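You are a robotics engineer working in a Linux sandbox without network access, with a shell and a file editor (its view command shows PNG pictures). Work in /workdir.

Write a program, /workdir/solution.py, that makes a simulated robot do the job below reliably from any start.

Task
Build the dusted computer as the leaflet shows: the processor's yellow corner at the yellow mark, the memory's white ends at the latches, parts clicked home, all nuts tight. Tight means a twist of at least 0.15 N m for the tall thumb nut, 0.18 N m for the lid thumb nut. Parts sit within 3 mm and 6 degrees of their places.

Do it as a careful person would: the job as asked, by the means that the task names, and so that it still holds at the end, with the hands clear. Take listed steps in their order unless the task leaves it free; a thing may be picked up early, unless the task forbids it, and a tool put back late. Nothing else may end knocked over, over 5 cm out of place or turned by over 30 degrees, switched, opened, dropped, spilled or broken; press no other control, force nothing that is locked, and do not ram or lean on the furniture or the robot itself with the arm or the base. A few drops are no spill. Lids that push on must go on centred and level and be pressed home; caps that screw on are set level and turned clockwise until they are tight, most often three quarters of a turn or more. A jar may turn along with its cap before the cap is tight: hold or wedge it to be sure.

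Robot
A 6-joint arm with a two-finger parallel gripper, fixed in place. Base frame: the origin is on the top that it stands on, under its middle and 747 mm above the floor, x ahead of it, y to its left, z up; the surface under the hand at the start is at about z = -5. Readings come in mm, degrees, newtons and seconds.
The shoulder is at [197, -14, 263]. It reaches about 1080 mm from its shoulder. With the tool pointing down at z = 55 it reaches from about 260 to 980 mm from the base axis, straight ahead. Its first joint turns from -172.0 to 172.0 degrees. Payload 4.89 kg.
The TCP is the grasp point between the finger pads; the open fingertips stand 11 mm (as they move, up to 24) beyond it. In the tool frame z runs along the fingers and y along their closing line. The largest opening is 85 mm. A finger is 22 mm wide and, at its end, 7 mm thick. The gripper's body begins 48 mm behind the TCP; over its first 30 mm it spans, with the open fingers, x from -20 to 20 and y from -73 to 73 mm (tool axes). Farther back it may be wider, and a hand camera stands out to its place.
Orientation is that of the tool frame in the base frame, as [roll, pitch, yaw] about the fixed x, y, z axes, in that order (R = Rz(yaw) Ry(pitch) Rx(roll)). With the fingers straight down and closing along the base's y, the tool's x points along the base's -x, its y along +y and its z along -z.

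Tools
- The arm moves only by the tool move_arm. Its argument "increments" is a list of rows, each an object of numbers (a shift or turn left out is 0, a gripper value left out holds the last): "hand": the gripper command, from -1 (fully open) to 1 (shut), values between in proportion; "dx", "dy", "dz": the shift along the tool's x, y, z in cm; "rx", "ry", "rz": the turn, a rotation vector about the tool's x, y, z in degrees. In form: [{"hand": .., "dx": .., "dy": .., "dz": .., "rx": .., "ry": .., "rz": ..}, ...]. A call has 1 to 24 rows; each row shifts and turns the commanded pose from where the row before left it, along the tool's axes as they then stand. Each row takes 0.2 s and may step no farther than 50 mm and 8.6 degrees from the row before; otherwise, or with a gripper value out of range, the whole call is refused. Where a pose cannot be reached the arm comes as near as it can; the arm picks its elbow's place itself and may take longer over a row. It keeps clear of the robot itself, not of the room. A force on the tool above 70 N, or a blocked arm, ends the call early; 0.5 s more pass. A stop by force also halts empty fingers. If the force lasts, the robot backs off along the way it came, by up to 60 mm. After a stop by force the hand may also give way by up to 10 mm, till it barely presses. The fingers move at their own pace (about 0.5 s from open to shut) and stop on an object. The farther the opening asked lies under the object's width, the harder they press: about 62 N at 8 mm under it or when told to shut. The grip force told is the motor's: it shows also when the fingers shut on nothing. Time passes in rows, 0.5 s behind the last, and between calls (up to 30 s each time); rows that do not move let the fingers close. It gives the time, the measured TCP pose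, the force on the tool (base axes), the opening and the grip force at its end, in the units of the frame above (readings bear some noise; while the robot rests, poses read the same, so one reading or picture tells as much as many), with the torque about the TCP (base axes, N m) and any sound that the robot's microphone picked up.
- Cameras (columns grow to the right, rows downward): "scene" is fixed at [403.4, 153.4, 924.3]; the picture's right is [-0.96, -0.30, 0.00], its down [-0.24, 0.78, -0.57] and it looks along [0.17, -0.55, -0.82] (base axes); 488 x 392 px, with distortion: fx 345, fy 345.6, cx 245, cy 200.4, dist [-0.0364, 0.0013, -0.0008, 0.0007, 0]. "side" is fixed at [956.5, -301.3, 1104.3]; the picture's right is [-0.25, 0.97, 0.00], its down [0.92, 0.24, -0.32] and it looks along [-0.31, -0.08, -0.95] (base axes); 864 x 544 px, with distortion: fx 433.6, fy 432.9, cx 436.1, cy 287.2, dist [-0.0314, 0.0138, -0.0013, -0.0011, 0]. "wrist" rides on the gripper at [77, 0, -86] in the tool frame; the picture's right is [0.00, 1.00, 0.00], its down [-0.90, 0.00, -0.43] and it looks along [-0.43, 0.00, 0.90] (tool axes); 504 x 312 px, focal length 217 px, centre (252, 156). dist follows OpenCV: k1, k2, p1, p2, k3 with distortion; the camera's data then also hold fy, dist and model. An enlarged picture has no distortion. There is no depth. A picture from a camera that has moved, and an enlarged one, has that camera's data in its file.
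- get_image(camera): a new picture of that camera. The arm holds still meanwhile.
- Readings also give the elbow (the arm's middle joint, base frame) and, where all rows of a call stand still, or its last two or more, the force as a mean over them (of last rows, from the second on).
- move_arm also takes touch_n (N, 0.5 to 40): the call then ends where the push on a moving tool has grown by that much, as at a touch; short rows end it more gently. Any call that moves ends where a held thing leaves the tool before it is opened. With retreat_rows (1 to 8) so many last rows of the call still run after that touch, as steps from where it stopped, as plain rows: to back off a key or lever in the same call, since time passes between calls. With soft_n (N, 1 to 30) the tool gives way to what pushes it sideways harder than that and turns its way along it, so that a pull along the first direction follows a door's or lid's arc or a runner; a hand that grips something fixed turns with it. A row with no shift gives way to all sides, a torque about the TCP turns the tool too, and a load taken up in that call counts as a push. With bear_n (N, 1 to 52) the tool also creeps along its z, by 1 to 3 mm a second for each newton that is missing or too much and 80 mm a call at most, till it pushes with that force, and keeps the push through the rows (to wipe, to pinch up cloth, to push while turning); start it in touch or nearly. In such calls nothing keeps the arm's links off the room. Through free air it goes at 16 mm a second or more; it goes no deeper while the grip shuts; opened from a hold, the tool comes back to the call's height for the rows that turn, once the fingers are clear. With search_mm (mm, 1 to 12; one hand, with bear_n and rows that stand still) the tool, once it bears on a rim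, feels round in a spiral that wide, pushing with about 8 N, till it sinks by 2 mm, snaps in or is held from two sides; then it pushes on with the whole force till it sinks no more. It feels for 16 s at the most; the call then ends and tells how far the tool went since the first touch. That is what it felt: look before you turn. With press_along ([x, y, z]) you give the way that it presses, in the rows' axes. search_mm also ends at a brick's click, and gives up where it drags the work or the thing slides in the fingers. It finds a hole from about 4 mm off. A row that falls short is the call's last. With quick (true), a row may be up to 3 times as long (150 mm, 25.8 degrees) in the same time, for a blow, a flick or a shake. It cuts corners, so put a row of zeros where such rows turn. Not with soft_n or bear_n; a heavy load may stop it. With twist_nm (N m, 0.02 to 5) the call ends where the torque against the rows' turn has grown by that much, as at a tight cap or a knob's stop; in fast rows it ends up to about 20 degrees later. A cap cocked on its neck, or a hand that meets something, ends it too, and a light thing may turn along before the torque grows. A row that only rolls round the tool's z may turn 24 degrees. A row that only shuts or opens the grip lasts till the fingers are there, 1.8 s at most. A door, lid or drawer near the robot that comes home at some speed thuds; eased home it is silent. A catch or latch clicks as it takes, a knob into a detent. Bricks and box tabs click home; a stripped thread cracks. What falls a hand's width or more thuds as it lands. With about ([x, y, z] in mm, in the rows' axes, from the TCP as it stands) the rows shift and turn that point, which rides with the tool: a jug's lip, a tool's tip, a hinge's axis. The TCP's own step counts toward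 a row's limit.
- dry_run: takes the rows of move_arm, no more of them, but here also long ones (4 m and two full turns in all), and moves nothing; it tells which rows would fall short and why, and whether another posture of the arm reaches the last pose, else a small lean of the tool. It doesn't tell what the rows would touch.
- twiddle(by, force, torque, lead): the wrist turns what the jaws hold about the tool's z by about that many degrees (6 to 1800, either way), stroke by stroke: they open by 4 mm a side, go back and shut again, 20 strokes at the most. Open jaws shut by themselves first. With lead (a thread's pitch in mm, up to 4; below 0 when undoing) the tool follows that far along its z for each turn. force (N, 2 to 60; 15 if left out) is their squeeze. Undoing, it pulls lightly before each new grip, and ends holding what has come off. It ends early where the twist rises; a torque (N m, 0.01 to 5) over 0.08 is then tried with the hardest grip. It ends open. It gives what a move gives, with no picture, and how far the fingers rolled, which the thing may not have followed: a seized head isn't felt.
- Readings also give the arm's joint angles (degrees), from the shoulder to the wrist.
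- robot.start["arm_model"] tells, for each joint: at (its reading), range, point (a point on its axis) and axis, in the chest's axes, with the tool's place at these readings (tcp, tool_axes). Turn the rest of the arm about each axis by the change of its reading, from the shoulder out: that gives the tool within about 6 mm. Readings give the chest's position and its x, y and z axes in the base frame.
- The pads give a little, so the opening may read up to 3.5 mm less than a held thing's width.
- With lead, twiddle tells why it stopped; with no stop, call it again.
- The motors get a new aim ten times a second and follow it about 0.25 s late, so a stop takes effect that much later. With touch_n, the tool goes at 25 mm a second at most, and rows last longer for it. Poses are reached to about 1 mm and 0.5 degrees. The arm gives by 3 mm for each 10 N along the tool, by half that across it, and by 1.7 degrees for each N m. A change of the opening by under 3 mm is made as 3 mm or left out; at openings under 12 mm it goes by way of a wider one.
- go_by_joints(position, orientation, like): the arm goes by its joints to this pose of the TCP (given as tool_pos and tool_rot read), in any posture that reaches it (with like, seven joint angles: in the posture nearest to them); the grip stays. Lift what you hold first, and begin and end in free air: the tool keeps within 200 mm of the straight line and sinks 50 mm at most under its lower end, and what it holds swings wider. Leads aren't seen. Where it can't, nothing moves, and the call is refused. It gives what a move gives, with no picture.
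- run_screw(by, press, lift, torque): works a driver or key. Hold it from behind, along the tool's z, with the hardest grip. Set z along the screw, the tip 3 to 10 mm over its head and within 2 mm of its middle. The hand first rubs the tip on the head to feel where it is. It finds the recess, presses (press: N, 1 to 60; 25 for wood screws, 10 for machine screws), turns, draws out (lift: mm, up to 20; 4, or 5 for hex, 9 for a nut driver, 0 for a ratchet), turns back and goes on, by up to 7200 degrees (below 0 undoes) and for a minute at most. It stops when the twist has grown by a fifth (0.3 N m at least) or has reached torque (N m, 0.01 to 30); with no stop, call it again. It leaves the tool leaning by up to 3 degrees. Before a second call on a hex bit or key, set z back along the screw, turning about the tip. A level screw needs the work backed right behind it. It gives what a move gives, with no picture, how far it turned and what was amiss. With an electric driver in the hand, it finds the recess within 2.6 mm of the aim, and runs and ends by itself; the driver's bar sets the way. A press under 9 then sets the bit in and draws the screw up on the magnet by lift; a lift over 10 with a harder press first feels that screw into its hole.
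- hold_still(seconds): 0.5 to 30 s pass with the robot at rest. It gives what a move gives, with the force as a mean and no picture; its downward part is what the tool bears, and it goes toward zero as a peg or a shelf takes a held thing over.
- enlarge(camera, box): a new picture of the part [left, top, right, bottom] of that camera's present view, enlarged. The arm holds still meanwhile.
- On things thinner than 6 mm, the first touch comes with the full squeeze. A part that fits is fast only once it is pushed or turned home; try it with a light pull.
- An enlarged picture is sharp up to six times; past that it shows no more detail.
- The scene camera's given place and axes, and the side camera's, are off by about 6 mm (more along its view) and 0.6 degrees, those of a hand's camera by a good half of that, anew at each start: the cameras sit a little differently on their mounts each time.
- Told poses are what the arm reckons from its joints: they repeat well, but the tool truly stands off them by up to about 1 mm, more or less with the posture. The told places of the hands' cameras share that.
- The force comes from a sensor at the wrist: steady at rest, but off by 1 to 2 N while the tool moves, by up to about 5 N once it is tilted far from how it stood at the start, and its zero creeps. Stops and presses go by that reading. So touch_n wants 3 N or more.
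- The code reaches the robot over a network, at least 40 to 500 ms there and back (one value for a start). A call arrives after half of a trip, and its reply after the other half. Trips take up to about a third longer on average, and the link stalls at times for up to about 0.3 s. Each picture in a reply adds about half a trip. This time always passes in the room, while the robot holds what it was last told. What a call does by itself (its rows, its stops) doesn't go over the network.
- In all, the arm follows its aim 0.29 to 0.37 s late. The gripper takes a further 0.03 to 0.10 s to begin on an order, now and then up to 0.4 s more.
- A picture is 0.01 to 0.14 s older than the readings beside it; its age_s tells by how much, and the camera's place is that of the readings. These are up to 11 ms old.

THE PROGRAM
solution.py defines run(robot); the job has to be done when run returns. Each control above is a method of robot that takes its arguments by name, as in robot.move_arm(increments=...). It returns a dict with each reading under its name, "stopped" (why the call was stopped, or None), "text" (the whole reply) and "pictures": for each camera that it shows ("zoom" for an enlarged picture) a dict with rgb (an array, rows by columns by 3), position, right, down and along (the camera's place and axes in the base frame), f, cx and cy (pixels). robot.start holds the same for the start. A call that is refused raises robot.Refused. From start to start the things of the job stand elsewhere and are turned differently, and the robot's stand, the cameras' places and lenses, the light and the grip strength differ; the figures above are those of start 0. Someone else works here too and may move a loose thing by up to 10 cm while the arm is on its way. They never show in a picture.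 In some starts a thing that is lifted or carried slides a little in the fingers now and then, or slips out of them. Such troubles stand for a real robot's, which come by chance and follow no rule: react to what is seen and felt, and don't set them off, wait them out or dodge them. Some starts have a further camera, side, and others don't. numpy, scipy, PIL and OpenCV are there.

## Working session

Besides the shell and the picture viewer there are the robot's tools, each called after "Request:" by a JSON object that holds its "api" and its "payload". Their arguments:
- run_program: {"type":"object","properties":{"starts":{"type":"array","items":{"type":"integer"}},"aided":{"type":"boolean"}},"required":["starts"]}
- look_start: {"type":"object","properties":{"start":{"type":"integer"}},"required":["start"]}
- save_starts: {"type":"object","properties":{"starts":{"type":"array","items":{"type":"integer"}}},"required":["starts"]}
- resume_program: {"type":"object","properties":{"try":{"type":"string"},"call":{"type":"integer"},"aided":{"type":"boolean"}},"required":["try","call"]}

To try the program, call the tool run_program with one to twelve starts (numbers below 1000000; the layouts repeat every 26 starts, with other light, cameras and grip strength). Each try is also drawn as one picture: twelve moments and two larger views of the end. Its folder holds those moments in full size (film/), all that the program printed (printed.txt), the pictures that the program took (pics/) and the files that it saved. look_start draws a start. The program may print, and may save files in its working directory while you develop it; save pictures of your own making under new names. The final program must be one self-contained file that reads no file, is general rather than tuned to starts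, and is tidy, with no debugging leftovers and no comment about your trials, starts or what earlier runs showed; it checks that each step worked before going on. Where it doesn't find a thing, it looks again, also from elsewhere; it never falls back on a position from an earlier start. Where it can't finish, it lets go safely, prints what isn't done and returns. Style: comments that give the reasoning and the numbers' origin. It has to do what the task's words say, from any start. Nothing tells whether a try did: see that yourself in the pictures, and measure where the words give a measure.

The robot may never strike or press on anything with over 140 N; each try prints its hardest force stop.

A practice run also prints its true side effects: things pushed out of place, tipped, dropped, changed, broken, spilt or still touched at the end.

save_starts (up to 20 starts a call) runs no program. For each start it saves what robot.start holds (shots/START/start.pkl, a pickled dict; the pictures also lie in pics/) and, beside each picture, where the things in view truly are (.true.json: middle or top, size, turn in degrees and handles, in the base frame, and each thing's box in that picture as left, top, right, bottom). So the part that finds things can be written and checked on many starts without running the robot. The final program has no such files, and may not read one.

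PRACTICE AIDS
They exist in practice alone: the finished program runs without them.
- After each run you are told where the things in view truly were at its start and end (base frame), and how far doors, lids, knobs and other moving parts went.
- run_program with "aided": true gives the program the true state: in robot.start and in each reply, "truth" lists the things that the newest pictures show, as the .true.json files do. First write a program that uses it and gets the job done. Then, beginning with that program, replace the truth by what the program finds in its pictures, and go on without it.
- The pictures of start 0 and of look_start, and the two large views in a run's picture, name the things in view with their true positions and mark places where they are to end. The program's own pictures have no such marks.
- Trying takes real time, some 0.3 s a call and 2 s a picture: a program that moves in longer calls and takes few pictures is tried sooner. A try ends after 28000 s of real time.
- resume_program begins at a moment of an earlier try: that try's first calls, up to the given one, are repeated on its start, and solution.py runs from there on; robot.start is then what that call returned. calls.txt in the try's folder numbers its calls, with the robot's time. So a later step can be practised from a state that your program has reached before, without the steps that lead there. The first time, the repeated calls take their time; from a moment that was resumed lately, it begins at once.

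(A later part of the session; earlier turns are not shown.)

```bash
cd /workdir && cat src/80_builder.py src/10_geometry.py src/20_shape.py
```

```text
# ----------------------------------------------------------------- builder

MOST_TRIES = 12  # at one part, before the job is given up
# Two and a half times the twist asked for, since a reading is off by up to 0.15 N m,
# and half of what the fingers can bring to bear.
TIGHT = 0.45
DRAWING_FORCE = 15  # N on a part that is drawn along
STROKE_STEP = 20  # degrees of a row that turns a nut
# Where a part is tried, along and across the pads. The grip fixes it across them, so it is mostly off along them.
ASIDES = ((0, 0), (0, 0), (0.8, 0), (-0.8, 0), (0, 0.6), (0, -0.6), (1.6, 0), (-1.6, 0), (2.4, 0), (-2.4, 0))


class Builder:
    """The steps of the job."""

    def __init__(self, robot):
        self.arm = Arm(robot)
        self.bench = Bench(self.arm)
        self.eyes = Eyes(self.bench)
        self.grip, self.seat = None, None  # how the part in work is held, and where it is going
        self.misses = 0  # grips in a row that came to nothing
        self.aim = self.arm.tool  # the tool pose that the step in work is after

    def grasp(self, part, grip):
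        arm, bench, views = self.arm, self.bench, []

        def goal(rise):
            return shift(z=rise) @ part.lie @ grip.coming

        self.misses += 1
        self.aim, cost = goal(0), bench.awkwardness(part, goal(0), grip.opening)
        bench.travel(bench.free_above(goal(70)))
        arm.jaws(OPEN)
        self.eyes.look_at(part, views)
        if max(apart(self.aim, goal(0))) > 2 and bench.awkwardness(part, goal(0), grip.opening) > cost + 60:
            raise Trouble("there is less room beside it than there seemed to be")
        arm.jaws(grip.opening)
        top, tips = apply(part.T, part.shape.points)[:, 2].max(), apply(goal(0), fingertip(grip.width) * Z)[2]
        above = max(22, top - tips + 8)
        if not arm.line(goal(above), 10, touch_n=6):
            raise Trouble("the hand met something above it")
        self.eyes.look_at(part, views)
        arm.settle(goal(above), 0.5)
        if not arm.line(goal(0), 4, touch_n=5) and apart(arm.tool, goal(0))[0] > 2:
            raise Trouble("the fingers met something beside it")
        arm.settle(goal(0), 0.6, 1)
        DEV.keep("before", [self.arm.picture()], [(part, part.T)])
        if not arm.grip(grip.width):
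            raise Astray(part)
        # The jaws bring the part to their middle and square to their pads; the rest of their miss stays.
        miss = to_twist(inv(arm.tool) @ (part.T if part.doubt is AS_FOUND else part.lie) @ grip.coming)
        bench.held, bench.in_hand = part, from_twist(miss * (1, 0, 1, 0, 1, 0)) @ inv(grip.T)
        arm.ease()
        if not arm.rise(25, 5, touch_n=8):
            arm.line(goal(0), 2, touch_n=6)
            self.let_go()
            raise Trouble("it caught on something as it was lifted")
        part.on, self.misses = None, 0

    def draw_out(self, part):
        """Draw a part along under the shut fingertips, as far as it follows easily."""
        arm, bench, self.misses = self.arm, self.bench, 0
        self.aim, pull = bench.way_out(part)
        touch = inv(part.T) @ self.aim
        DEV.log("way out", self.aim, pull)
        bench.travel(bench.free_above(shift(z=70) @ self.aim))
        arm.jaws(OPEN)
        self.eyes.look_at(part, [])
        arm.jaws(0)
        if not arm.line(shift(z=14) @ part.T @ touch, 10, touch_n=6):
            raise Trouble("the hand met something above it")
        if arm.rise(-22, 2, touch_n=4):
            raise Astray(part)
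        begin = arm.tool
        for _ in range(round(norm(pull) / 15)):
            if norm(arm.force[:2]) < DRAWING_FORCE:
                arm.wipe(15 * unit(pull), DRAWING_FORCE)
        part.T, part.on, part.missing = shift(*(arm.tool - begin)[:3, 3]) @ part.T, None, True
        arm.ease()
        self.withdraw()

    def let_go(self):
        arm, bench = self.arm, self.bench
        arm.ease()
        bench.held.T, bench.held = arm.tool @ bench.in_hand, None
        arm.jaws(self.grip.opening)

    def withdraw(self):
        """Rise from a part and open the jaws wide, out of the camera's way."""
        if not self.arm.rise(50, 8, touch_n=5):
            raise Trouble("the fingers caught on something")
        self.arm.jaws(OPEN)

    def height(self, seat):
        """How far the held part is above a seat."""
        return (self.arm.tool @ self.bench.in_hand - seat.pose)[2, 3]

    def lower(self, seat, snaps=False):
        """Bring the held part down into a seat. Where it sticks, lift it, look again and try a little aside."""
        arm, bench = self.arm, self.bench

        def goal(rise, along=0.0, across=0.0):
            tool = seat.pose @ inv(bench.in_hand)
            return shift(*(rise * Z + along * unit(np.cross(tool[:3, 1], Z)) + across * tool[:3, 1])) @ tool

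        self.aim = goal(0)
        bench.travel(bench.free_above(goal(seat.depth + 30)))
        self.eyes.look_at_seat(seat, 90, 2)
        for attempt, aside in enumerate(ASIDES):
            if not arm.line(goal(seat.depth + 5), 5, touch_n=8 if attempt else 4):
                raise Trouble("it met something above its place")
            if seat.base is not None:
                self.eyes.look_at_seat(seat, 45, 0.5)
                arm.settle(goal(seat.depth + 3, *aside), angle=min(0.3, 30 / bench.held.shape.extent))
            arm.line(goal(-4, *aside), 1, touch_n=3.5)
            allowed = 6 if seat.base is None else seat.catch + min(1.8 + 0.3 * attempt, 3)
            DEV.log("height", attempt, self.height(seat))
            if self.height(seat) < allowed and (not snaps or self.press(seat, attempt > 1)):
                return
            arm.ease()
            if seat.base is None:
                break
        raise Trouble("it does not go into its place")

    def press(self, seat, insist):
        """Press the held part, by steps up to the 45 N that a fit may take and a little more, till it snaps home.

        False if it stands on something and does not sink at all.
        """
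        start = self.height(seat)
        for force in (15, 25, 35, 45, 52):
            self.arm.bear(force)
            if self.arm.snapped:
                self.arm.bear(force)
                return True
            if force > 20 and start - self.height(seat) < 0.7 and not insist:
                break
        return start - self.height(seat) > 2.5 or self.height(seat) < 2

    def press_with_fingertips(self, part, seat):
        """Press home a part that slid in the fingers instead."""
        arm, top = self.arm, part.shape.points[:, 2].max()
        tool = shift(*apply(seat.pose, (0, 0, top + fingertip(0)))) @ pose((seat.pose @ part.grips[0].T)[:3, :3])
        tool = min((tool, tool @ turn(Z, 180)), key=self.bench.effort)
        self.bench.travel(shift(z=50) @ tool)
        arm.jaws(0)
        arm.line(shift(z=-2) @ tool, 3, touch_n=4)
        for force in (25, 40, 52):
            if not arm.snapped:
                arm.bear(force)
        arm.ease()
        self.withdraw()

    def stroke(self, nut):
        """The tool pose at a nut from which the hand can turn farthest, and by how many steps."""
        bench, grip, runs = self.bench, nut.grips[0], [[]]
        tools = [nut.seat.pose @ turn(Z, angle) @ grip.T for angle in range(0, 360, STROKE_STEP)]
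        rolls = [(solution[0][6], tool) for tool in tools if (solution := self.arm.kinematics.solve(tool))]
        for roll, tool in sorted(rolls, key=first):
            if abs(roll) < 168 and bench.clearance(tool, grip.opening, bench.obstacles(nut)) > -1:
                runs[-1].append(tool)
            else:
                runs.append([])
        run = max(runs, key=len)
        if len(run) < 5:
            raise Trouble("there is no room to turn it")
        return run[0], len(run) - 1

    def screw(self, nut, turns=None):
        """Turn a nut down stroke by stroke, by so many turns, or else till it is tight."""
        arm, grip = self.arm, nut.grips[0]
        start, steps = self.stroke(nut)
        left = 360 * (nut.seat.catch / nut.pitch + 3 if turns is None else turns)
        arm.jaws(grip.opening)
        if apart(arm.tool, start)[0] > 8:
            self.bench.travel(start)
        while left > STROKE_STEP:
            back = arm.kinematics.solve(start)[0][6] - arm.reply["joint angles"][6]
            if abs(back) > 10:
                count = int(abs(back) / 23) + 1
                arm.roll(back / count, count, twist_nm=0.3)
            arm.line(start)
            arm.settle(start, 0.6, 0.6)
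            zero, begin = arm.twist, arm.reply["joint angles"][6]
            if not arm.grip(grip.width):
                raise Astray(nut)
            end = begin + min(steps * STROKE_STEP, left)
            # Fast while it runs freely, then by small steps with a reading after each.
            arm.roll(STROKE_STEP, int((end - begin) / STROKE_STEP), bear_n=3, twist_nm=0.3)
            DEV.log("twist", arm.twist - zero, arm.reply["joint angles"][6] - begin)
            while arm.twist - zero < TIGHT and arm.reply["joint angles"][6] < end - 10:
                arm.roll(5, 2)
                DEV.log("twist", arm.twist - zero)
            tight, left = arm.twist - zero >= TIGHT, left - (end - begin)
            arm.jaws(grip.opening)
            if tight:
                return
        if turns is None:
            raise Trouble("it does not get tight")

    def fasten(self, part, seat):
        """Turn or press home a part that has reached its seat; False if it does not sit as it should then."""
        mate = next((other for other in self.bench.parts if other.name == part.name and other.built), None)
        if part.pitch:
            # The first nut of a pair is left 0.8 mm short for now, or it would cock what it holds.
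            way = min((part.T - seat.pose)[2, 3], seat.catch) - 0.8
            self.screw(part, None if mate else way / part.pitch)
            self.withdraw()
        if part.snaps and not self.arm.snapped:
            self.press_with_fingertips(part, seat)
        if part.snaps and self.arm.snapped:
            part.T = seat.pose
        elif not self.eyes.is_seated(part, seat, 2 if part.pitch and not mate else 0.2):
            return False
        if part.pitch and mate:
            for nut in (mate, part):
                self.screw(nut)
                self.withdraw()
        part.built, part.on, self.arm.snapped = True, seat.base, False
        return True

    def deliver(self, part):
        """Take the held part to where it is going."""
        seat = self.seat
        for_good = seat.base is part.seat.base
        self.lower(seat, for_good and part.snaps)
        self.let_go()
        if not (for_good and part.pitch):
            self.withdraw()
        if not for_good:
            part.doubt = ON_THE_MAT if seat.base is None else part.play
            part.T, part.on, part.missing = part.lie, seat.base, tips_over(part.rest)
        elif not self.fasten(part, seat):
            raise Astray(part)

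    def put_away(self):
        """Put the held part down in a free place; failing that, let it go where it first touches."""
        arm, bench, part = self.arm, self.bench, self.bench.held
        rest = part.rests[part.rank(self.seat.pose)]
        for _, _, self.seat in bench.ways_down(part, arm.tool @ bench.in_hand, [(0, self.grip)], rest):
            try:
                return self.deliver(part)
            except Trouble as trouble:
                if isinstance(trouble, Slip) or bench.held is None:
                    raise
                break
        arm.rise(bench.height - arm.tool[2, 3], 4, touch_n=4)
        self.let_go()
        raise Astray(part)

    def advance(self, part):
        """Build a part in, or else bring it one step nearer to that."""
        bench = self.bench
        if bench.held is None:
            seat = part.seat_reached()
            if seat and self.fasten(part, seat):
                return
            way = bench.way(part, part.lie)
            _, self.grip, self.seat = bench.way_round(part, part.lie, cramped=True) if way is NO_WAY else way
            if self.grip is None or self.misses > 2 and part.doubt is AS_FOUND:
                return self.draw_out(part)
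            DEV.log("way", _, self.grip.T, self.seat.T)
            self.arm.snapped = False
            self.grasp(part, self.grip)
        self.deliver(part)

    def take_note(self, trouble):
        """Note what a trouble tells of where things are."""
        bench = self.bench
        if isinstance(trouble, Slip) and bench.held:
            part, bench.held = bench.held, None
            part.T, part.on, part.missing = self.arm.tool @ bench.in_hand, None, True
        elif isinstance(trouble, Astray):
            trouble.thing.missing = True
        else:
            bench.mishaps.append(self.aim)

    def get_clear(self):
        """Free the fingers of anything but a carried part, and rise into free air."""
        arm, bench = self.arm, self.bench
        arm.ease()
        if bench.held is None and arm.held_width:
            arm.jaws(arm.held_width + 8)
        arm.line(bench.free_above(arm.aim), 8, touch_n=12)
        if bench.held is None and bench.is_free(arm.aim):
            arm.jaws(OPEN)

    def look_again(self, part, place):
        """After a trouble at a place, find out how things stand."""
        needed = (self.bench.frame, self.bench.holder, part.seat.base, part)
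        if place is not None and not any(thing.missing for thing in needed):
            self.eyes.take_stock(place, NEAR, None)
        for thing in needed:
            if thing.missing:
                self.eyes.seek(thing)

    def build(self):
        """Work through the leaflet; after each trouble look how things stand, and go on from there."""
        bench, tries, place, second_try = self.bench, dict.fromkeys(self.bench.parts, 0), None, False
        DEV.restore(self) or self.eyes.get_bearings()
        while part := bench.held or next((part for part in bench.parts if not part.built), None):
            DEV.mark(part.name, self)
            tries[part] += 1
            if tries[part] > MOST_TRIES:
                raise Hopeless(f"the {part.name} could not be built in")
            try:
                if place is not None:
                    self.get_clear()
                self.look_again(part, place)
                second_try = bench.held is not None and not second_try
                if bench.held and not (second_try and self.is_due(part)):
                    self.put_away()
                elif self.is_due(part):
                    self.advance(part)
                place = None
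            except Hopeless:
                raise
            except Trouble as trouble:
                print(f"Trouble with the {part.name}: {trouble}.")
                DEV.log("TROUBLE", part.name, trouble)
                self.take_note(trouble)
                place = self.arm.tool[:3, 3]

    def is_due(self, part):
        return all(earlier.built for earlier in self.bench.parts[:self.bench.parts.index(part)])

    def leave(self):
        """End with empty hands, well above the work."""
        with suppress(Trouble):
            if self.bench.held:
                self.put_away()
        with suppress(Trouble):
            self.bench.held = None
            self.get_clear()
            self.bench.travel(self.bench.free_above(shift(z=60) @ self.arm.aim))


def run(robot):
    builder = Builder(robot)
    try:
        builder.build()
        print("The computer is built.")
    except Trouble as trouble:
        left = ", ".join(part.name for part in builder.bench.parts if not part.built)
        print(f"Stopped, because {trouble}. Not done: {left}.")
    finally:
        builder.leave()
# ---------------------------------------------------------------- geometry
# Poses are 4x4 matrices; lengths are in mm and angles in degrees.

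X, Y, Z = np.eye(3)


def pose(rotation=None, place=(0, 0, 0)):
    out = np.eye(4)
    if rotation is not None:
        out[:3, :3] = rotation
    out[:3, 3] = place
    return out


def shift(x=0.0, y=0.0, z=0.0):
    return pose(None, (x, y, z))


def turn(axis, degrees):
    return pose(cv2.Rodrigues(np.radians(degrees) * np.asarray(axis, float))[0])


def flat(x, y, z, heading):
    return shift(x, y, z) @ turn(Z, heading)


def from_twist(twist):
    """Pose from three shifts and a rotation vector."""
    return shift(*twist[:3]) @ turn(twist[3:], 1)


def to_twist(T):
    return np.r_[T[:3, 3], np.degrees(Rotation.from_matrix(T[:3, :3]).as_rotvec())]


def inv(T):
    return pose(T[:3, :3].T, -T[:3, :3].T @ T[:3, 3])


def apply(T, points):
    return np.asarray(points, float) @ T[:3, :3].T + T[:3, 3]


def norm(v):
    return np.linalg.norm(v, axis=-1)


def unit(v):
    return v / norm(v)[..., None]


def bearing(v):
    return np.degrees(np.arctan2(v[1], v[0]))


def wrap(degrees, period=360):
    return (degrees + period / 2) % period - period / 2


def angle_between(a, b):
    return np.degrees(np.arctan2(norm(np.cross(a, b)), np.dot(a, b)))


def apart(A, B):
    """Distance and angle between two poses."""
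    twist = to_twist(inv(A) @ B)
    return norm(twist[:3]), norm(twist[3:])


def blend(A, B, share):
    return A @ from_twist(share * to_twist(inv(A) @ B))


def level(T):
    """The same place and heading with z straight up."""
    return flat(*T[:3, 3], bearing(T[:3, 0]))


def lattice(*axes):
    return np.stack(np.meshgrid(*axes, indexing="ij"), -1).reshape(-1, len(axes)).astype(float)


# ------------------------------------------------------------------ shapes

class Shape:
    """What is known of a thing's form, in its own frame.

    Edges are what a picture shows of it. Solids (upright boxes and rods) hide
    edges and are what the hand must keep clear of. Spots are points of known
    colour that tell it from other things and tell its ends apart; its surround
    is the same for the free mat about it.
    """

    def __init__(self, spacing):
        self.spacing, self.extent = spacing, 0.0
        self.points, self.tangents = np.zeros((0, 3)), np.zeros((0, 3))
        self.solids, self.barrels, self.spots, self.surround = [], [], {}, {}

    def _add(self, points, tangents):
        self.points = np.vstack([self.points, points])
        self.tangents = np.vstack([self.tangents, np.broadcast_to(tangents, points.shape)])

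    def _shares(self, length, least):
        count = max(least, int(length / self.spacing))
        return (np.arange(count)[:, None] + 0.5) / count

    def line(self, a, b):
        way = np.subtract(b, a)
        # Short edges get their points closer, since they alone tell how far a long thing has slid.
        self._add(a + self._shares(norm(way), int(np.clip(norm(way), 1, 6))) * way, way / norm(way))

    def loop(self, corners):
        for a, b in zip(corners, corners[1:] + corners[:1]):
            self.line(a, b)

    def rect(self, x, y, size_x, size_y, z):
        self.loop([(x + i * size_x / 2, y + j * size_y / 2, z) for i, j in CORNERS])

    def ring(self, x, y, radius, z):
        angle = 2 * np.pi * self._shares(2 * np.pi * radius, 10)
        self._add((x, y, z) + radius * (np.cos(angle) * X + np.sin(angle) * Y),
                  np.cos(angle) * Y - np.sin(angle) * X)

    def solid(self, x, y, size_x, size_y, foot, top, is_round=False):
        self.solids.append((np.array([x, y, (foot + top) / 2]),
                            np.array([size_x, size_y, top - foot]) / 2, is_round))
        self.extent = max(self.extent, norm([abs(x) + size_x / 2, abs(y) + size_y / 2, top]))

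    def box(self, x, y, size_x, size_y, foot, top, top_only=False):
        self.solid(x, y, size_x, size_y, foot, top)
        self.rect(x, y, size_x, size_y, top)
        if not top_only:
            self.rect(x, y, size_x, size_y, foot)
            for i, j in CORNERS:
                corner = (x + i * size_x / 2, y + j * size_y / 2)
                self.line(corner + (foot,), corner + (top,))

    def rod(self, x, y, radius, foot, top, top_only=False):
        self.solid(x, y, 2 * radius, 2 * radius, foot, top, True)
        self.ring(x, y, radius, top)
        if not top_only:
            self.ring(x, y, radius, foot)
            self.barrels.append((x, y, radius, foot, top))

    def spot(self, colour, *points):
        self.spots[colour] = np.array([*self.spots.get(colour, ()), *points], float)

    def beside(self, colour, *points):
        self.surround[colour] = np.array(points, float)

    def outline(self, eye):
        """Edge points and tangents for an eye; a rod's flanks depend on where that is."""
        points, tangents = [self.points], [self.tangents]
        for x, y, radius, foot, top in self.barrels:
            sight = eye[:2] - (x, y)
            for side in (-1, 1):
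                angle = np.arctan2(sight[1], sight[0]) + side * np.arccos(min(1, radius / norm(sight)))
                start = np.array([x + radius * np.cos(angle), y + radius * np.sin(angle), foot])
                points.append(start + self._shares(top - foot, 2) * (top - foot) * Z)
                tangents.append(np.broadcast_to(Z, points[-1].shape))
        return np.vstack(points), np.vstack(tangents)

    def crossings(self, points, eye, grow):
        """For each solid, the share of the way from each point to the eye where it leaves that solid, or 0."""
        sight = eye - points
        sight[abs(sight) < 1e-9] = 1e-9
        for middle, half, is_round in self.solids:
            start = points - middle
            a, b = (-half - grow - start) / sight, (half + grow - start) / sight
            enter, leave = np.minimum(a, b).max(1), np.maximum(a, b).min(1)
            if is_round:
                square = (sight[:, :2] ** 2).sum(1)
                nearest = -(start[:, :2] * sight[:, :2]).sum(1) / square
                chord = nearest ** 2 - ((start[:, :2] ** 2).sum(1) - (half[0] + grow) ** 2) / square
                chord = np.sqrt(np.maximum(chord, 0))
                enter, leave = np.maximum(enter, nearest - chord), np.minimum(leave, nearest + chord)
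            yield leave * (np.maximum(enter, 0) < np.minimum(leave, 1))

    def hides(self, points, eye, grow=-0.12):
        """Which points a solid hides. Solids are shrunk a hair so as not to hide their own rims."""
        return sum(self.crossings(points, eye, grow), np.zeros(len(points))) > 0

    def skin(self, count):
        """Points strewn evenly over the surface, and the outward normals there."""
        points = RANDOM.uniform(self.points.min(0) - 1, self.points.max(0) + 1, (400 * count, 3))
        points = points[abs(self.distance(points) + 0.4) < 0.4][:count]
        return points, unit(np.stack([self.distance(points + e) - self.distance(points - e) for e in NUDGES], -1))

    def distance(self, points):
        """Distance of each point from the nearest solid, below zero inside."""
        if not self.solids:
            return np.full(len(points), np.inf)
        middle, half, is_round = map(np.array, zip(*self.solids))
        offset = points[:, None] - middle
        over = abs(offset) - half
        over[:, is_round, 0] = norm(offset[:, is_round, :2]) - half[is_round, 0]
        over[:, is_round, 1] = -np.inf
        return (norm(np.maximum(over, 0)) + np.minimum(over.max(2), 0)).min(1)


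CORNERS = ((1, 1), (-1, 1), (-1, -1), (1, -1))
NUDGES = 0.01 * np.eye(3)
RANDOM = np.random.default_rng(0)
```

```bash
cd /workdir && cat src/30_vision.py; cat tools/build.py tools/st.py; ls tools exp src
```

```text
# ------------------------------------------------------------------ vision

def camera_pose(picture):
    axes = np.array([picture["right"], picture["down"], picture["along"]], float).T
    return pose(Rotation.from_matrix(axes).as_matrix(), picture["position"])


def sample(image, pixels):
    """Bilinear samples at an array of pixel positions (pixel centres lie at halves)."""
    flat_pixels = (pixels.reshape(-1, 2) - 0.5).astype(np.float32)
    padded = np.zeros((-(-max(len(flat_pixels), 1) // 1024) * 1024, 2), np.float32)
    padded[:len(flat_pixels)] = flat_pixels
    values = cv2.remap(image, padded.reshape(-1, 1024, 2), None, cv2.INTER_LINEAR, borderMode=cv2.BORDER_REPLICATE)
    return values.reshape(len(padded), -1)[:len(flat_pixels)].reshape(pixels.shape[:-1] + image.shape[2:])


class Mount:
    """How a camera truly sits against how it is told to, its colour cast, and the mat's colour in its pictures."""

    def __init__(self):
        self.error = np.eye(4)
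        self.cast = np.zeros(3, np.float32)  # logarithms of its gains for red, green and blue
        self.mat = None


class View:
    """A picture with its camera. Blinds are (shape, pose) pairs that stand in its way."""

    def __init__(self, picture, mount, blinds=()):
        self.rgb = np.asarray(picture["rgb"])
        self.told, self.mount, self.blinds = camera_pose(picture), mount, list(blinds)
        self.focal, self.centre = picture["f"], np.array([picture["cx"], picture["cy"]])
        self.size = np.array(self.rgb.shape[1::-1])
        self.mat = np.log(np.float32(np.median(self.rgb, (0, 1)) if mount.mat is None else mount.mat) + 4) - mount.cast
        # The root evens out contrast between dark and bright things; the
        # scaling evens out the exposure.
        bright = max(np.percentile(self.rgb, 90), 30)
        self.tones = cv2.GaussianBlur(np.sqrt(self.rgb / bright).astype(np.float32), (0, 0), 0.7)

    @property
    def camera(self):
        return self.told @ self.mount.error

    @cached_property
    def hues(self):
        """For each pixel the logarithms of red / green, blue / green and brightness / the mat's,
        and how much that brightness varies within a few millimetres."""
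        logs = np.log(cv2.GaussianBlur(self.rgb.astype(np.float32), (0, 0), 0.8) + 4) - self.mount.cast
        bright = logs.mean(2) - self.mat.mean()
        width = 2 * self.focal / max(self.told[2, 3], 100)
        ripple = cv2.GaussianBlur(abs(bright - cv2.GaussianBlur(bright, (0, 0), width / 2)), (0, 0), 1.5 * width)
        return np.dstack([logs[..., 0] - logs[..., 1], logs[..., 2] - logs[..., 1], bright, ripple])

    def likeness(self, colour, points=None, shaded=False):
        """How like a colour the picture is, at points or all over, from 0 to 1; "not ..." is the reverse."""
        if colour.startswith("not "):
            return 1 - self.likeness(colour[4:], points)
        hues = self.hues if points is None else sample(self.hues, self.project(points))
        if colour == "striped":
            return np.clip(hues[..., 3] / 0.08 - 0.4, 0, 1)
        if colour == "mat":
            beyond = (hues[..., :3] - (self.mat[[0, 2, 1]] - self.mat[1])) ** 2 / MAT_RANGE ** 2
        else:
            low, high = np.float32(COLOURS[colour]).T
            beyond = (hues[..., :3] - np.clip(hues[..., :3], low - np.outer(shaded, SHADE), high)) / HUE_BLUR
        return np.exp(-np.einsum("...k,...k", beyond, beyond))

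    def project(self, points, T=None, camera=None):
        to_camera = inv(self.camera if camera is None else camera)
        local = apply(to_camera if T is None else to_camera @ T, points)
        return self.centre + self.focal * local[..., :2] / np.maximum(local[..., 2:], 1)

    def inside(self, pixels, margin=2):
        return ((pixels > margin) & (pixels < self.size - margin)).all(-1)

    def on_plane(self, pixels, height):
        """Where the sight lines through pixels meet a level plane."""
        slopes = (np.asarray(pixels, float) - self.centre) / self.focal
        rays = np.concatenate([slopes, np.ones_like(slopes[..., :1])], -1) @ self.camera[:3, :3].T
        eye = self.camera[:3, 3]
        return eye + rays * (height - eye[2]) / np.minimum(rays[..., 2:], -1e-3)

    def scale(self, point):
        """Pixels for each millimetre at a point."""
        return self.focal / max(apply(inv(self.camera), point)[2], 1)

    def sees(self, points, shape, T, others=()):
        """Which of a shape's points are in the picture with nothing before them."""
        eye = self.camera[:3, 3]
        seen = self.inside(self.project(points, T))
        seen[seen] = ~shape.hides(points[seen], apply(inv(T), eye))
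        for other, place in [*self.blinds, *others]:
            seen[seen] = ~other.hides(apply(inv(place) @ T, points[seen]), apply(inv(place), eye), 0.3)
        return seen

    def faces(self, spots, shape, T, others=()):
        """Which of a shape's spots show their colour: those seen at more than a grazing 12 degrees."""
        if shape.distance(spots).min() < -1:  # spots inside a thing stand for its whole body
            return self.sees(spots, Shape(1), T, others)
        sight = apply(inv(T), self.camera[:3, 3]) - spots
        return self.sees(spots, shape, T, others) & (shape.distance(spots + 3 * sight / norm(sight)[:, None]) > 0.6)

    def outline(self, shape, T, others=()):
        """A shape's visible edge points (own frame), their pixels and their normals in the picture."""
        points, tangents = shape.outline(apply(inv(T), self.camera[:3, 3]))
        seen = self.sees(points, shape, T, others)
        points, tangents = points[seen], tangents[seen]
        pixels = self.project(points, T)
        along = self.project(points + 0.1 * tangents, T) - pixels
        # An edge that points at the eye shrinks to a dot and has no direction.
        keep = norm(along) > 0.025 * self.scale(T[:3, 3])
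        along = along[keep] / norm(along[keep])[:, None]
        return points[keep], pixels[keep], along[:, ::-1] * (1, -1)

    def edges_near(self, pixels, normals, reach):
        """The offset along each normal to the likeliest edge, and that edge's contrast."""
        steps = np.arange(-int(reach) - 2, int(reach) + 3)
        tangents = normals[:, ::-1] * (-1, 1)
        across = pixels[:, None] + steps[:, None] * normals[:, None]
        profile = sum(sample(self.tones, across + k * tangents[:, None]) for k in (-3, -1.5, 0, 1.5, 3)) / 5
        slope = norm(profile[:, 2:] - profile[:, :-2])
        left, middle, right = slope[:, :-2], slope[:, 1:-1], slope[:, 2:]
        peaks = (middle >= left) & (middle > right)
        # Nearness counts as well as contrast, or a bold neighbour would win over the true edge.
        merit = peaks * np.sqrt(np.maximum(middle - FAINT_EDGE / 2, 0)) * np.exp(-(steps[2:-2] / reach) ** 2)
        best = np.arange(len(pixels)), merit.argmax(1)
        bend = np.minimum(left[best] - 2 * middle[best] + right[best], -1e-6)
        offset = steps[2:-2][best[1]] + np.clip(0.5 * (left[best] - right[best]) / bend, -0.5, 0.5)
        return offset, middle[best] * (merit[best] > 0)


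FAINT_EDGE = 0.035  # contrast in tones over two pixels; the grain reaches about half of it


class Fit:
    """A fitted pose, with the share of its edge points that have an edge close by."""

    def __init__(self, T, support, count):
        self.T, self.support, self.count, self.merit = T, support, count, 0.0


def best_of(fits):
    return max(fits, key=lambda fit: fit.merit, default=Fit(None, 0.0, 0))


def match_edges(views, shape, T, reach_mm, others):
    matches = []
    for view in views:
        points, pixels, normals = view.outline(shape, T, others)
        if len(points):
            scale = view.scale(apply(T, points.mean(0)))
            reach = max(2.0, reach_mm * scale)
            offset, contrast = view.edges_near(pixels, normals, reach)
            weight = np.clip(contrast / FAINT_EDGE - 0.7, 0, 2) / 2
            matches.append((view, points, normals, pixels + offset[:, None] * normals, weight, reach, scale))
    return matches


def fit_edges(views, shape, guess, doubt, reach_mm, others=(), pivot=np.eye(4), mount=None, start=np.zeros(6)):
    """Move a shape from a guessed pose till its edges lie on those in the pictures.

    doubt gives how far the guess may be off (three shifts, three turns) in the
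    frame pivot, which is fixed to the shape; it holds what a picture cannot
    tell. With mount, the camera's mounting error is fitted along with it.
    """
    doubt = np.r_[doubt, MOUNT_DOUBT] if mount else np.asarray(doubt, float)
    x = np.r_[start, to_twist(mount.error)] if mount else start

    def placed(x):
        return guess @ pivot @ from_twist(x[:6]) @ inv(pivot)

    def misses(x):
        T = placed(x)
        return np.concatenate([
            ((view.project(points, T, view.told @ from_twist(x[6:]) if mount else None) - found) * normals).sum(1)
            for view, points, normals, found, *_ in matches])

    reaches = [reach_mm]
    while reaches[-1] > 0.4:
        reaches.append(0.7 * reaches[-1])
    for reach in reaches + reaches[-1:]:
        matches = match_edges(views, shape, placed(x), reach, others)
        if sum(len(match[1]) for match in matches) < 12:
            return Fit(guess, 0.0, 0)
        weight, width, scale = (np.concatenate([np.broadcast_to(m[k], len(m[1])) for m in matches]) for k in (4, 5, 6))
        miss = misses(x)
        slopes = np.array([(misses(x + step) - miss) / 0.01 for step in 0.01 * np.eye(len(x))]).T
        for _ in range(4):
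            # Neighbouring points share their errors, so each counts as a third of the window.
            trust = weight / (1 + (miss / (0.35 * width)) ** 2) ** 2 / (0.35 * width) ** 2
            step = -np.linalg.solve(slopes.T @ (trust[:, None] * slopes) + np.diag(doubt ** -2.0),
                                    slopes.T @ (trust * miss) + x / doubt ** 2)
            x, miss = x + step, miss + slopes @ step
        if mount:
            mount.error = from_twist(x[6:])
    close = (abs(miss) < np.maximum(1.0, 0.3 * scale)) & (weight > 0.15)
    return Fit(placed(x), close.mean(), len(close))


def fit_closely(views, shape, guess, doubt, others, pivot):
    """A fit that is begun from several sides, since a single one can be caught by a neighbouring edge."""
    def offset(fit):
        return to_twist(inv(guess @ pivot) @ fit.T @ pivot)

    def best(starts, reach):
        fits = [fit_edges(views, shape, guess, doubt, reach, others, pivot, start=start) for start in starts]
        for fit in fits:
            fit.merit = fit.support * colour_score(views, shape, fit.T, others)
        return max(fits, key=lambda fit: fit.support + fit.merit / 4 - 0.02 * norm(offset(fit) / doubt) ** 2)

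    # The shifts and turns that move the farthest edges by a millimetre.
    sizes = np.repeat([1, np.degrees(1 / norm(apply(inv(pivot), shape.points)).max())], 3)
    fit = Fit(guess, 0.0, 0)
    for nudge, reach in ((3.5, 2), (2, 1.3), (3.5, 2), (1, 0.8)):
        if nudge == 1 or fit.support < 0.75:
            steps = nudge * np.diag(sizes)[2 * np.array(doubt) > nudge * sizes]
            fit = best(offset(fit) + np.vstack([np.zeros(6), steps, -steps]), reach)
    return fit


MOUNT_DOUBT = (4, 4, 5, 0.4, 0.4, 0.4)  # a hand camera is off by a good 3 mm and 0.3 degrees


# The ranges of View.hues that each colour covers under changing light.
COLOURS = {
    "blue": ((-1.6, -0.22), (0.38, 1.2), (-1.4, 0.3)),
    "dark": ((-0.18, 0.04), (-0.02, 0.2), (-3.0, -0.5)),
    "gold": ((-0.02, 0.28), (-2.5, -0.6), (-1.0, 0.8)),
    "green": ((-1.3, -0.42), (-0.4, 0.0), (-1.3, 0.0)),
    "grey": ((-0.14, 0.04), (-0.02, 0.16), (-0.9, 1.5)),
    "ink": ((-0.7, 0.4), (-0.4, 0.5), (-3.0, -0.55)),
    "orange": ((0.25, 0.8), (-1.8, -0.33), (-0.7, 0.5)),
    "pale": ((-0.14, 0.04), (-0.05, 0.13), (0.05, 2.0)),
    "paper": ((-0.14, 0.06), (-0.14, 0.14), (-0.3, 2.0)),
    "red": ((0.45, 1.8), (-0.6, 0.3), (-1.3, 0.2)),
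}
HUE_BLUR = np.float32([0.1, 0.13, 0.25])
SHADE = np.float32([0, 0, 0.8])  # how much darker a face may be if it does not look up
MAT_RANGE = np.float32([0.09, 0.09, 0.55])


def colour_score(views, shape, T, others=(), surround=()):
    """How well a shape's visible spots have their colours: the geometric mean over its colours."""
    scores = []
    for colour, points in dict(surround, **shape.spots).items():
        shaded = shape.distance(points + 3 * T[2, :3]) < 2
        seen = np.concatenate([view.likeness(colour, apply(T, points), shaded)[view.faces(points, shape, T, others)]
                               for view in views])
        if len(seen):
            scores.append(seen.mean())
    return np.prod(scores) ** (1 / len(scores)) if scores else 0.0


def colour_search(view, shape, rest, period, middle, radius, most):
    """The poses on a level plane, within a radius of a middle, where the spots match best.

    rest is how the thing lies on the plane, and period the turn after which it looks the same.
    """
    spots = {colour: apply(rest, points) for colour, points in (shape.spots | shape.surround).items()}
    extent = max(norm(points[:, :2]).max() for points in spots.values())
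    step = np.clip(extent / 20, 1.5, 4)
    inner, rim = int(radius / step) + 1, int(extent / step) + 2
    corner, side = middle[:2] - (inner + rim) * step, 2 * inner + 1
    lens = np.array([[view.focal, 0, view.centre[0] - 0.5], [0, view.focal, view.centre[1] - 0.5], [0, 0, 1]])
    picture = lru_cache(maxsize=None)(view.likeness)

    @lru_cache(maxsize=None)
    def from_above(colour, height):
        plane = np.array([[step, 0, corner[0]], [0, step, corner[1]], [0, 0, middle[2] + height], [0, 0, 1]])
        return cv2.warpPerspective(picture(colour), lens @ inv(view.camera)[:3] @ plane, (side + 2 * rim,) * 2,
                                   flags=cv2.INTER_LINEAR | cv2.WARP_INVERSE_MAP)

    best, best_heading = np.zeros((2, side, side), np.float32)
    for heading in np.linspace(0, period, int(np.radians(period) * extent / step / 1.5) + 1, endpoint=False):
        score = 1
        for colour, points in spots.items():
            cells = np.rint(apply(turn(Z, heading), points) / step).astype(int)
            score = score * sum(from_above(colour, k * step)[rim + j:, rim + i:][:side, :side]
                                for i, j, k in cells) / len(cells)
        best_heading[score > best] = heading
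        best = np.maximum(best, score)
    found = []
    while len(found) < most and best.max() > 0.3 ** len(spots):
        j, i = np.unravel_index(best.argmax(), best.shape)
        found.append(flat(*(corner + step * (rim + np.array([i, j]))), middle[2], best_heading[j, i]) @ rest)
        cv2.circle(best, (int(i), int(j)), int(extent / step / 4), 0, -1)
    return found


def sightings(view, shape, rest, period, middle, radius, others=(), most=8):
    """Fits of a shape in a view, each with a merit made of its colours and its edges, best first."""
    fits, reach = [], 3 + np.ptp(shape.points) / 60
    for guess in colour_search(view, shape, rest, period, np.asarray(middle, float), radius, most):
        fit = fit_edges([view], shape, guess, (6, 6, 0.05, 0.02, 0.02, 10), reach, others, inv(rest))
        whole = len(shape.points) - shape.hides(shape.points, apply(inv(fit.T), view.camera[:3, 3])).sum()
        colours = colour_score([view], shape, fit.T, others, shape.surround)
        fit.merit = fit.support * min(1, fit.count / (0.7 * whole)) * colours
        fits.append(fit)
    return sorted(fits, key=lambda fit: -fit.merit)


"build.py [final] [state.pkl] [extra.py]"
import sys,glob,re,base64,zlib
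s='\n\n\n'.join(open(f).read().strip('\n') for f in sorted(glob.glob('/workdir/src/*.py')))+'\n'
if 'final' in sys.argv:
    s=s.replace('DEV.restore(self) or ','')
    s=''.join(l for l in s.splitlines(True) if not l.lstrip().startswith('DEV.'))
    assert 'DEV' not in s
else:
    st=[a for a in sys.argv if a.endswith('.pkl')]
    for a in sys.argv[1:]:
        if a.endswith('.py'): s+='\n'+open(a).read()
    s+='\nSTATE=%r\n'%(base64.b64encode(zlib.compress(open(st[0],'rb').read())) if st else None)+open('/workdir/tools/devtail.py').read()
compile(s,'solution.py','exec');open('/workdir/solution.py','w').write(s);print(len(s.splitlines()),'lines')
"helpers: bench from a state file"
exec(open('/workdir/tools/dev.py').read())
class A: pass
def bench_at(r,n):
    f=[f for f in sorted(glob.glob(f'/workdir/runs/{r}/state*')) if int(f[-8:-4])<=n][-1];st=pickle.load(open(f,'rb'))
    a=A();a.kinematics=Kinematics(start(0));a.opening=85;a.mount=Mount();b=Bench(a)
    a.mount.error,a.mount.mat,a.lens,b.height,b.mat=st['error'],st['mat'],st['lens']@st['error'],st['height'],st['free'];b.walls.append((wall_shape(),st['wall']))
    for t,T,m in zip((b.frame,b.holder,b.leaflet,*b.parts),st['T'],st['missing']): t.T=T;t.missing=m
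    N={t.name:t for t in (b.frame,b.holder,b.parts[1])}
    for p,d,x,on in zip(b.parts,st['doubt'],st['built'],st['on']): p.doubt=AS_FOUND if d[:2]==AS_FOUND[:2] else d;p.built=x;p.on=N.get(on)
    return b
def fmt(x):
    e=Rotation.from_matrix(x[:3,:3]).as_euler('xyz',degrees=True);return '<%.1f %.1f %.1f|%.1f %.1f %.1f>'%(*x[:3,3],*e)
def why(b,tool,opening,part):
    s=b.arm.kinematics.solve(tool)
    if s is None: return 'no ik'
    o='j%s'%s[0].round().astype(int)
    for k,(a,c,r) in enumerate(s[2]):
        for w,(wall,T) in enumerate(b.walls):
            d=wall.distance(apply(inv(T),np.linspace(a,c,9))).min()-r-10
            if d<15: o+=' link%d wall%d %.0f'%(k,w,d)
    W=b.walls;b.walls=[];o+=' gap %.1f'%b.clearance(tool,opening,b.obstacles(part));b.walls=W
    return o
class _D:
    def __getattr__(s,n): return (lambda *a:print('    ',*[fmt(x) if getattr(x,'shape',0)==(4,4) else str(x).replace('np.float64','') for x in a])) if n=='log' else (lambda *a,**k:None)
DEV=_D()
exp:
base.py
dropdata.py
drops.py
dry.py
e1.py
e2.py
e3.py
e4.py
e5.py
e6.py
near.py
self.py
t1.py
tw.py

src:
00_head.py
10_geometry.py
20_shape.py
30_vision.py
35_search.py
40_kinematics.py
50_things.py
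55_kit.py
60_arm.py
70_bench.py
75_eyes.py
80_builder.py

tools:
ba.py
build.py
case.py
clue.py
col.py
det.py
det2.py
dev.py
devtail.py
drops.py
ed.py
far.py
feas.py
hand.py
hues.py
inhand.py
l
lay.py
leaf.py
leaf2.py
lg
loc.py
loc2.py
m.py
meas1.py
meas2.py
meas3.py
mont.py
pick.py
plan.py
ps.py
reach.py
selfc.py
slides.py
st.py
tl.py
tr
v.py
way.py
```

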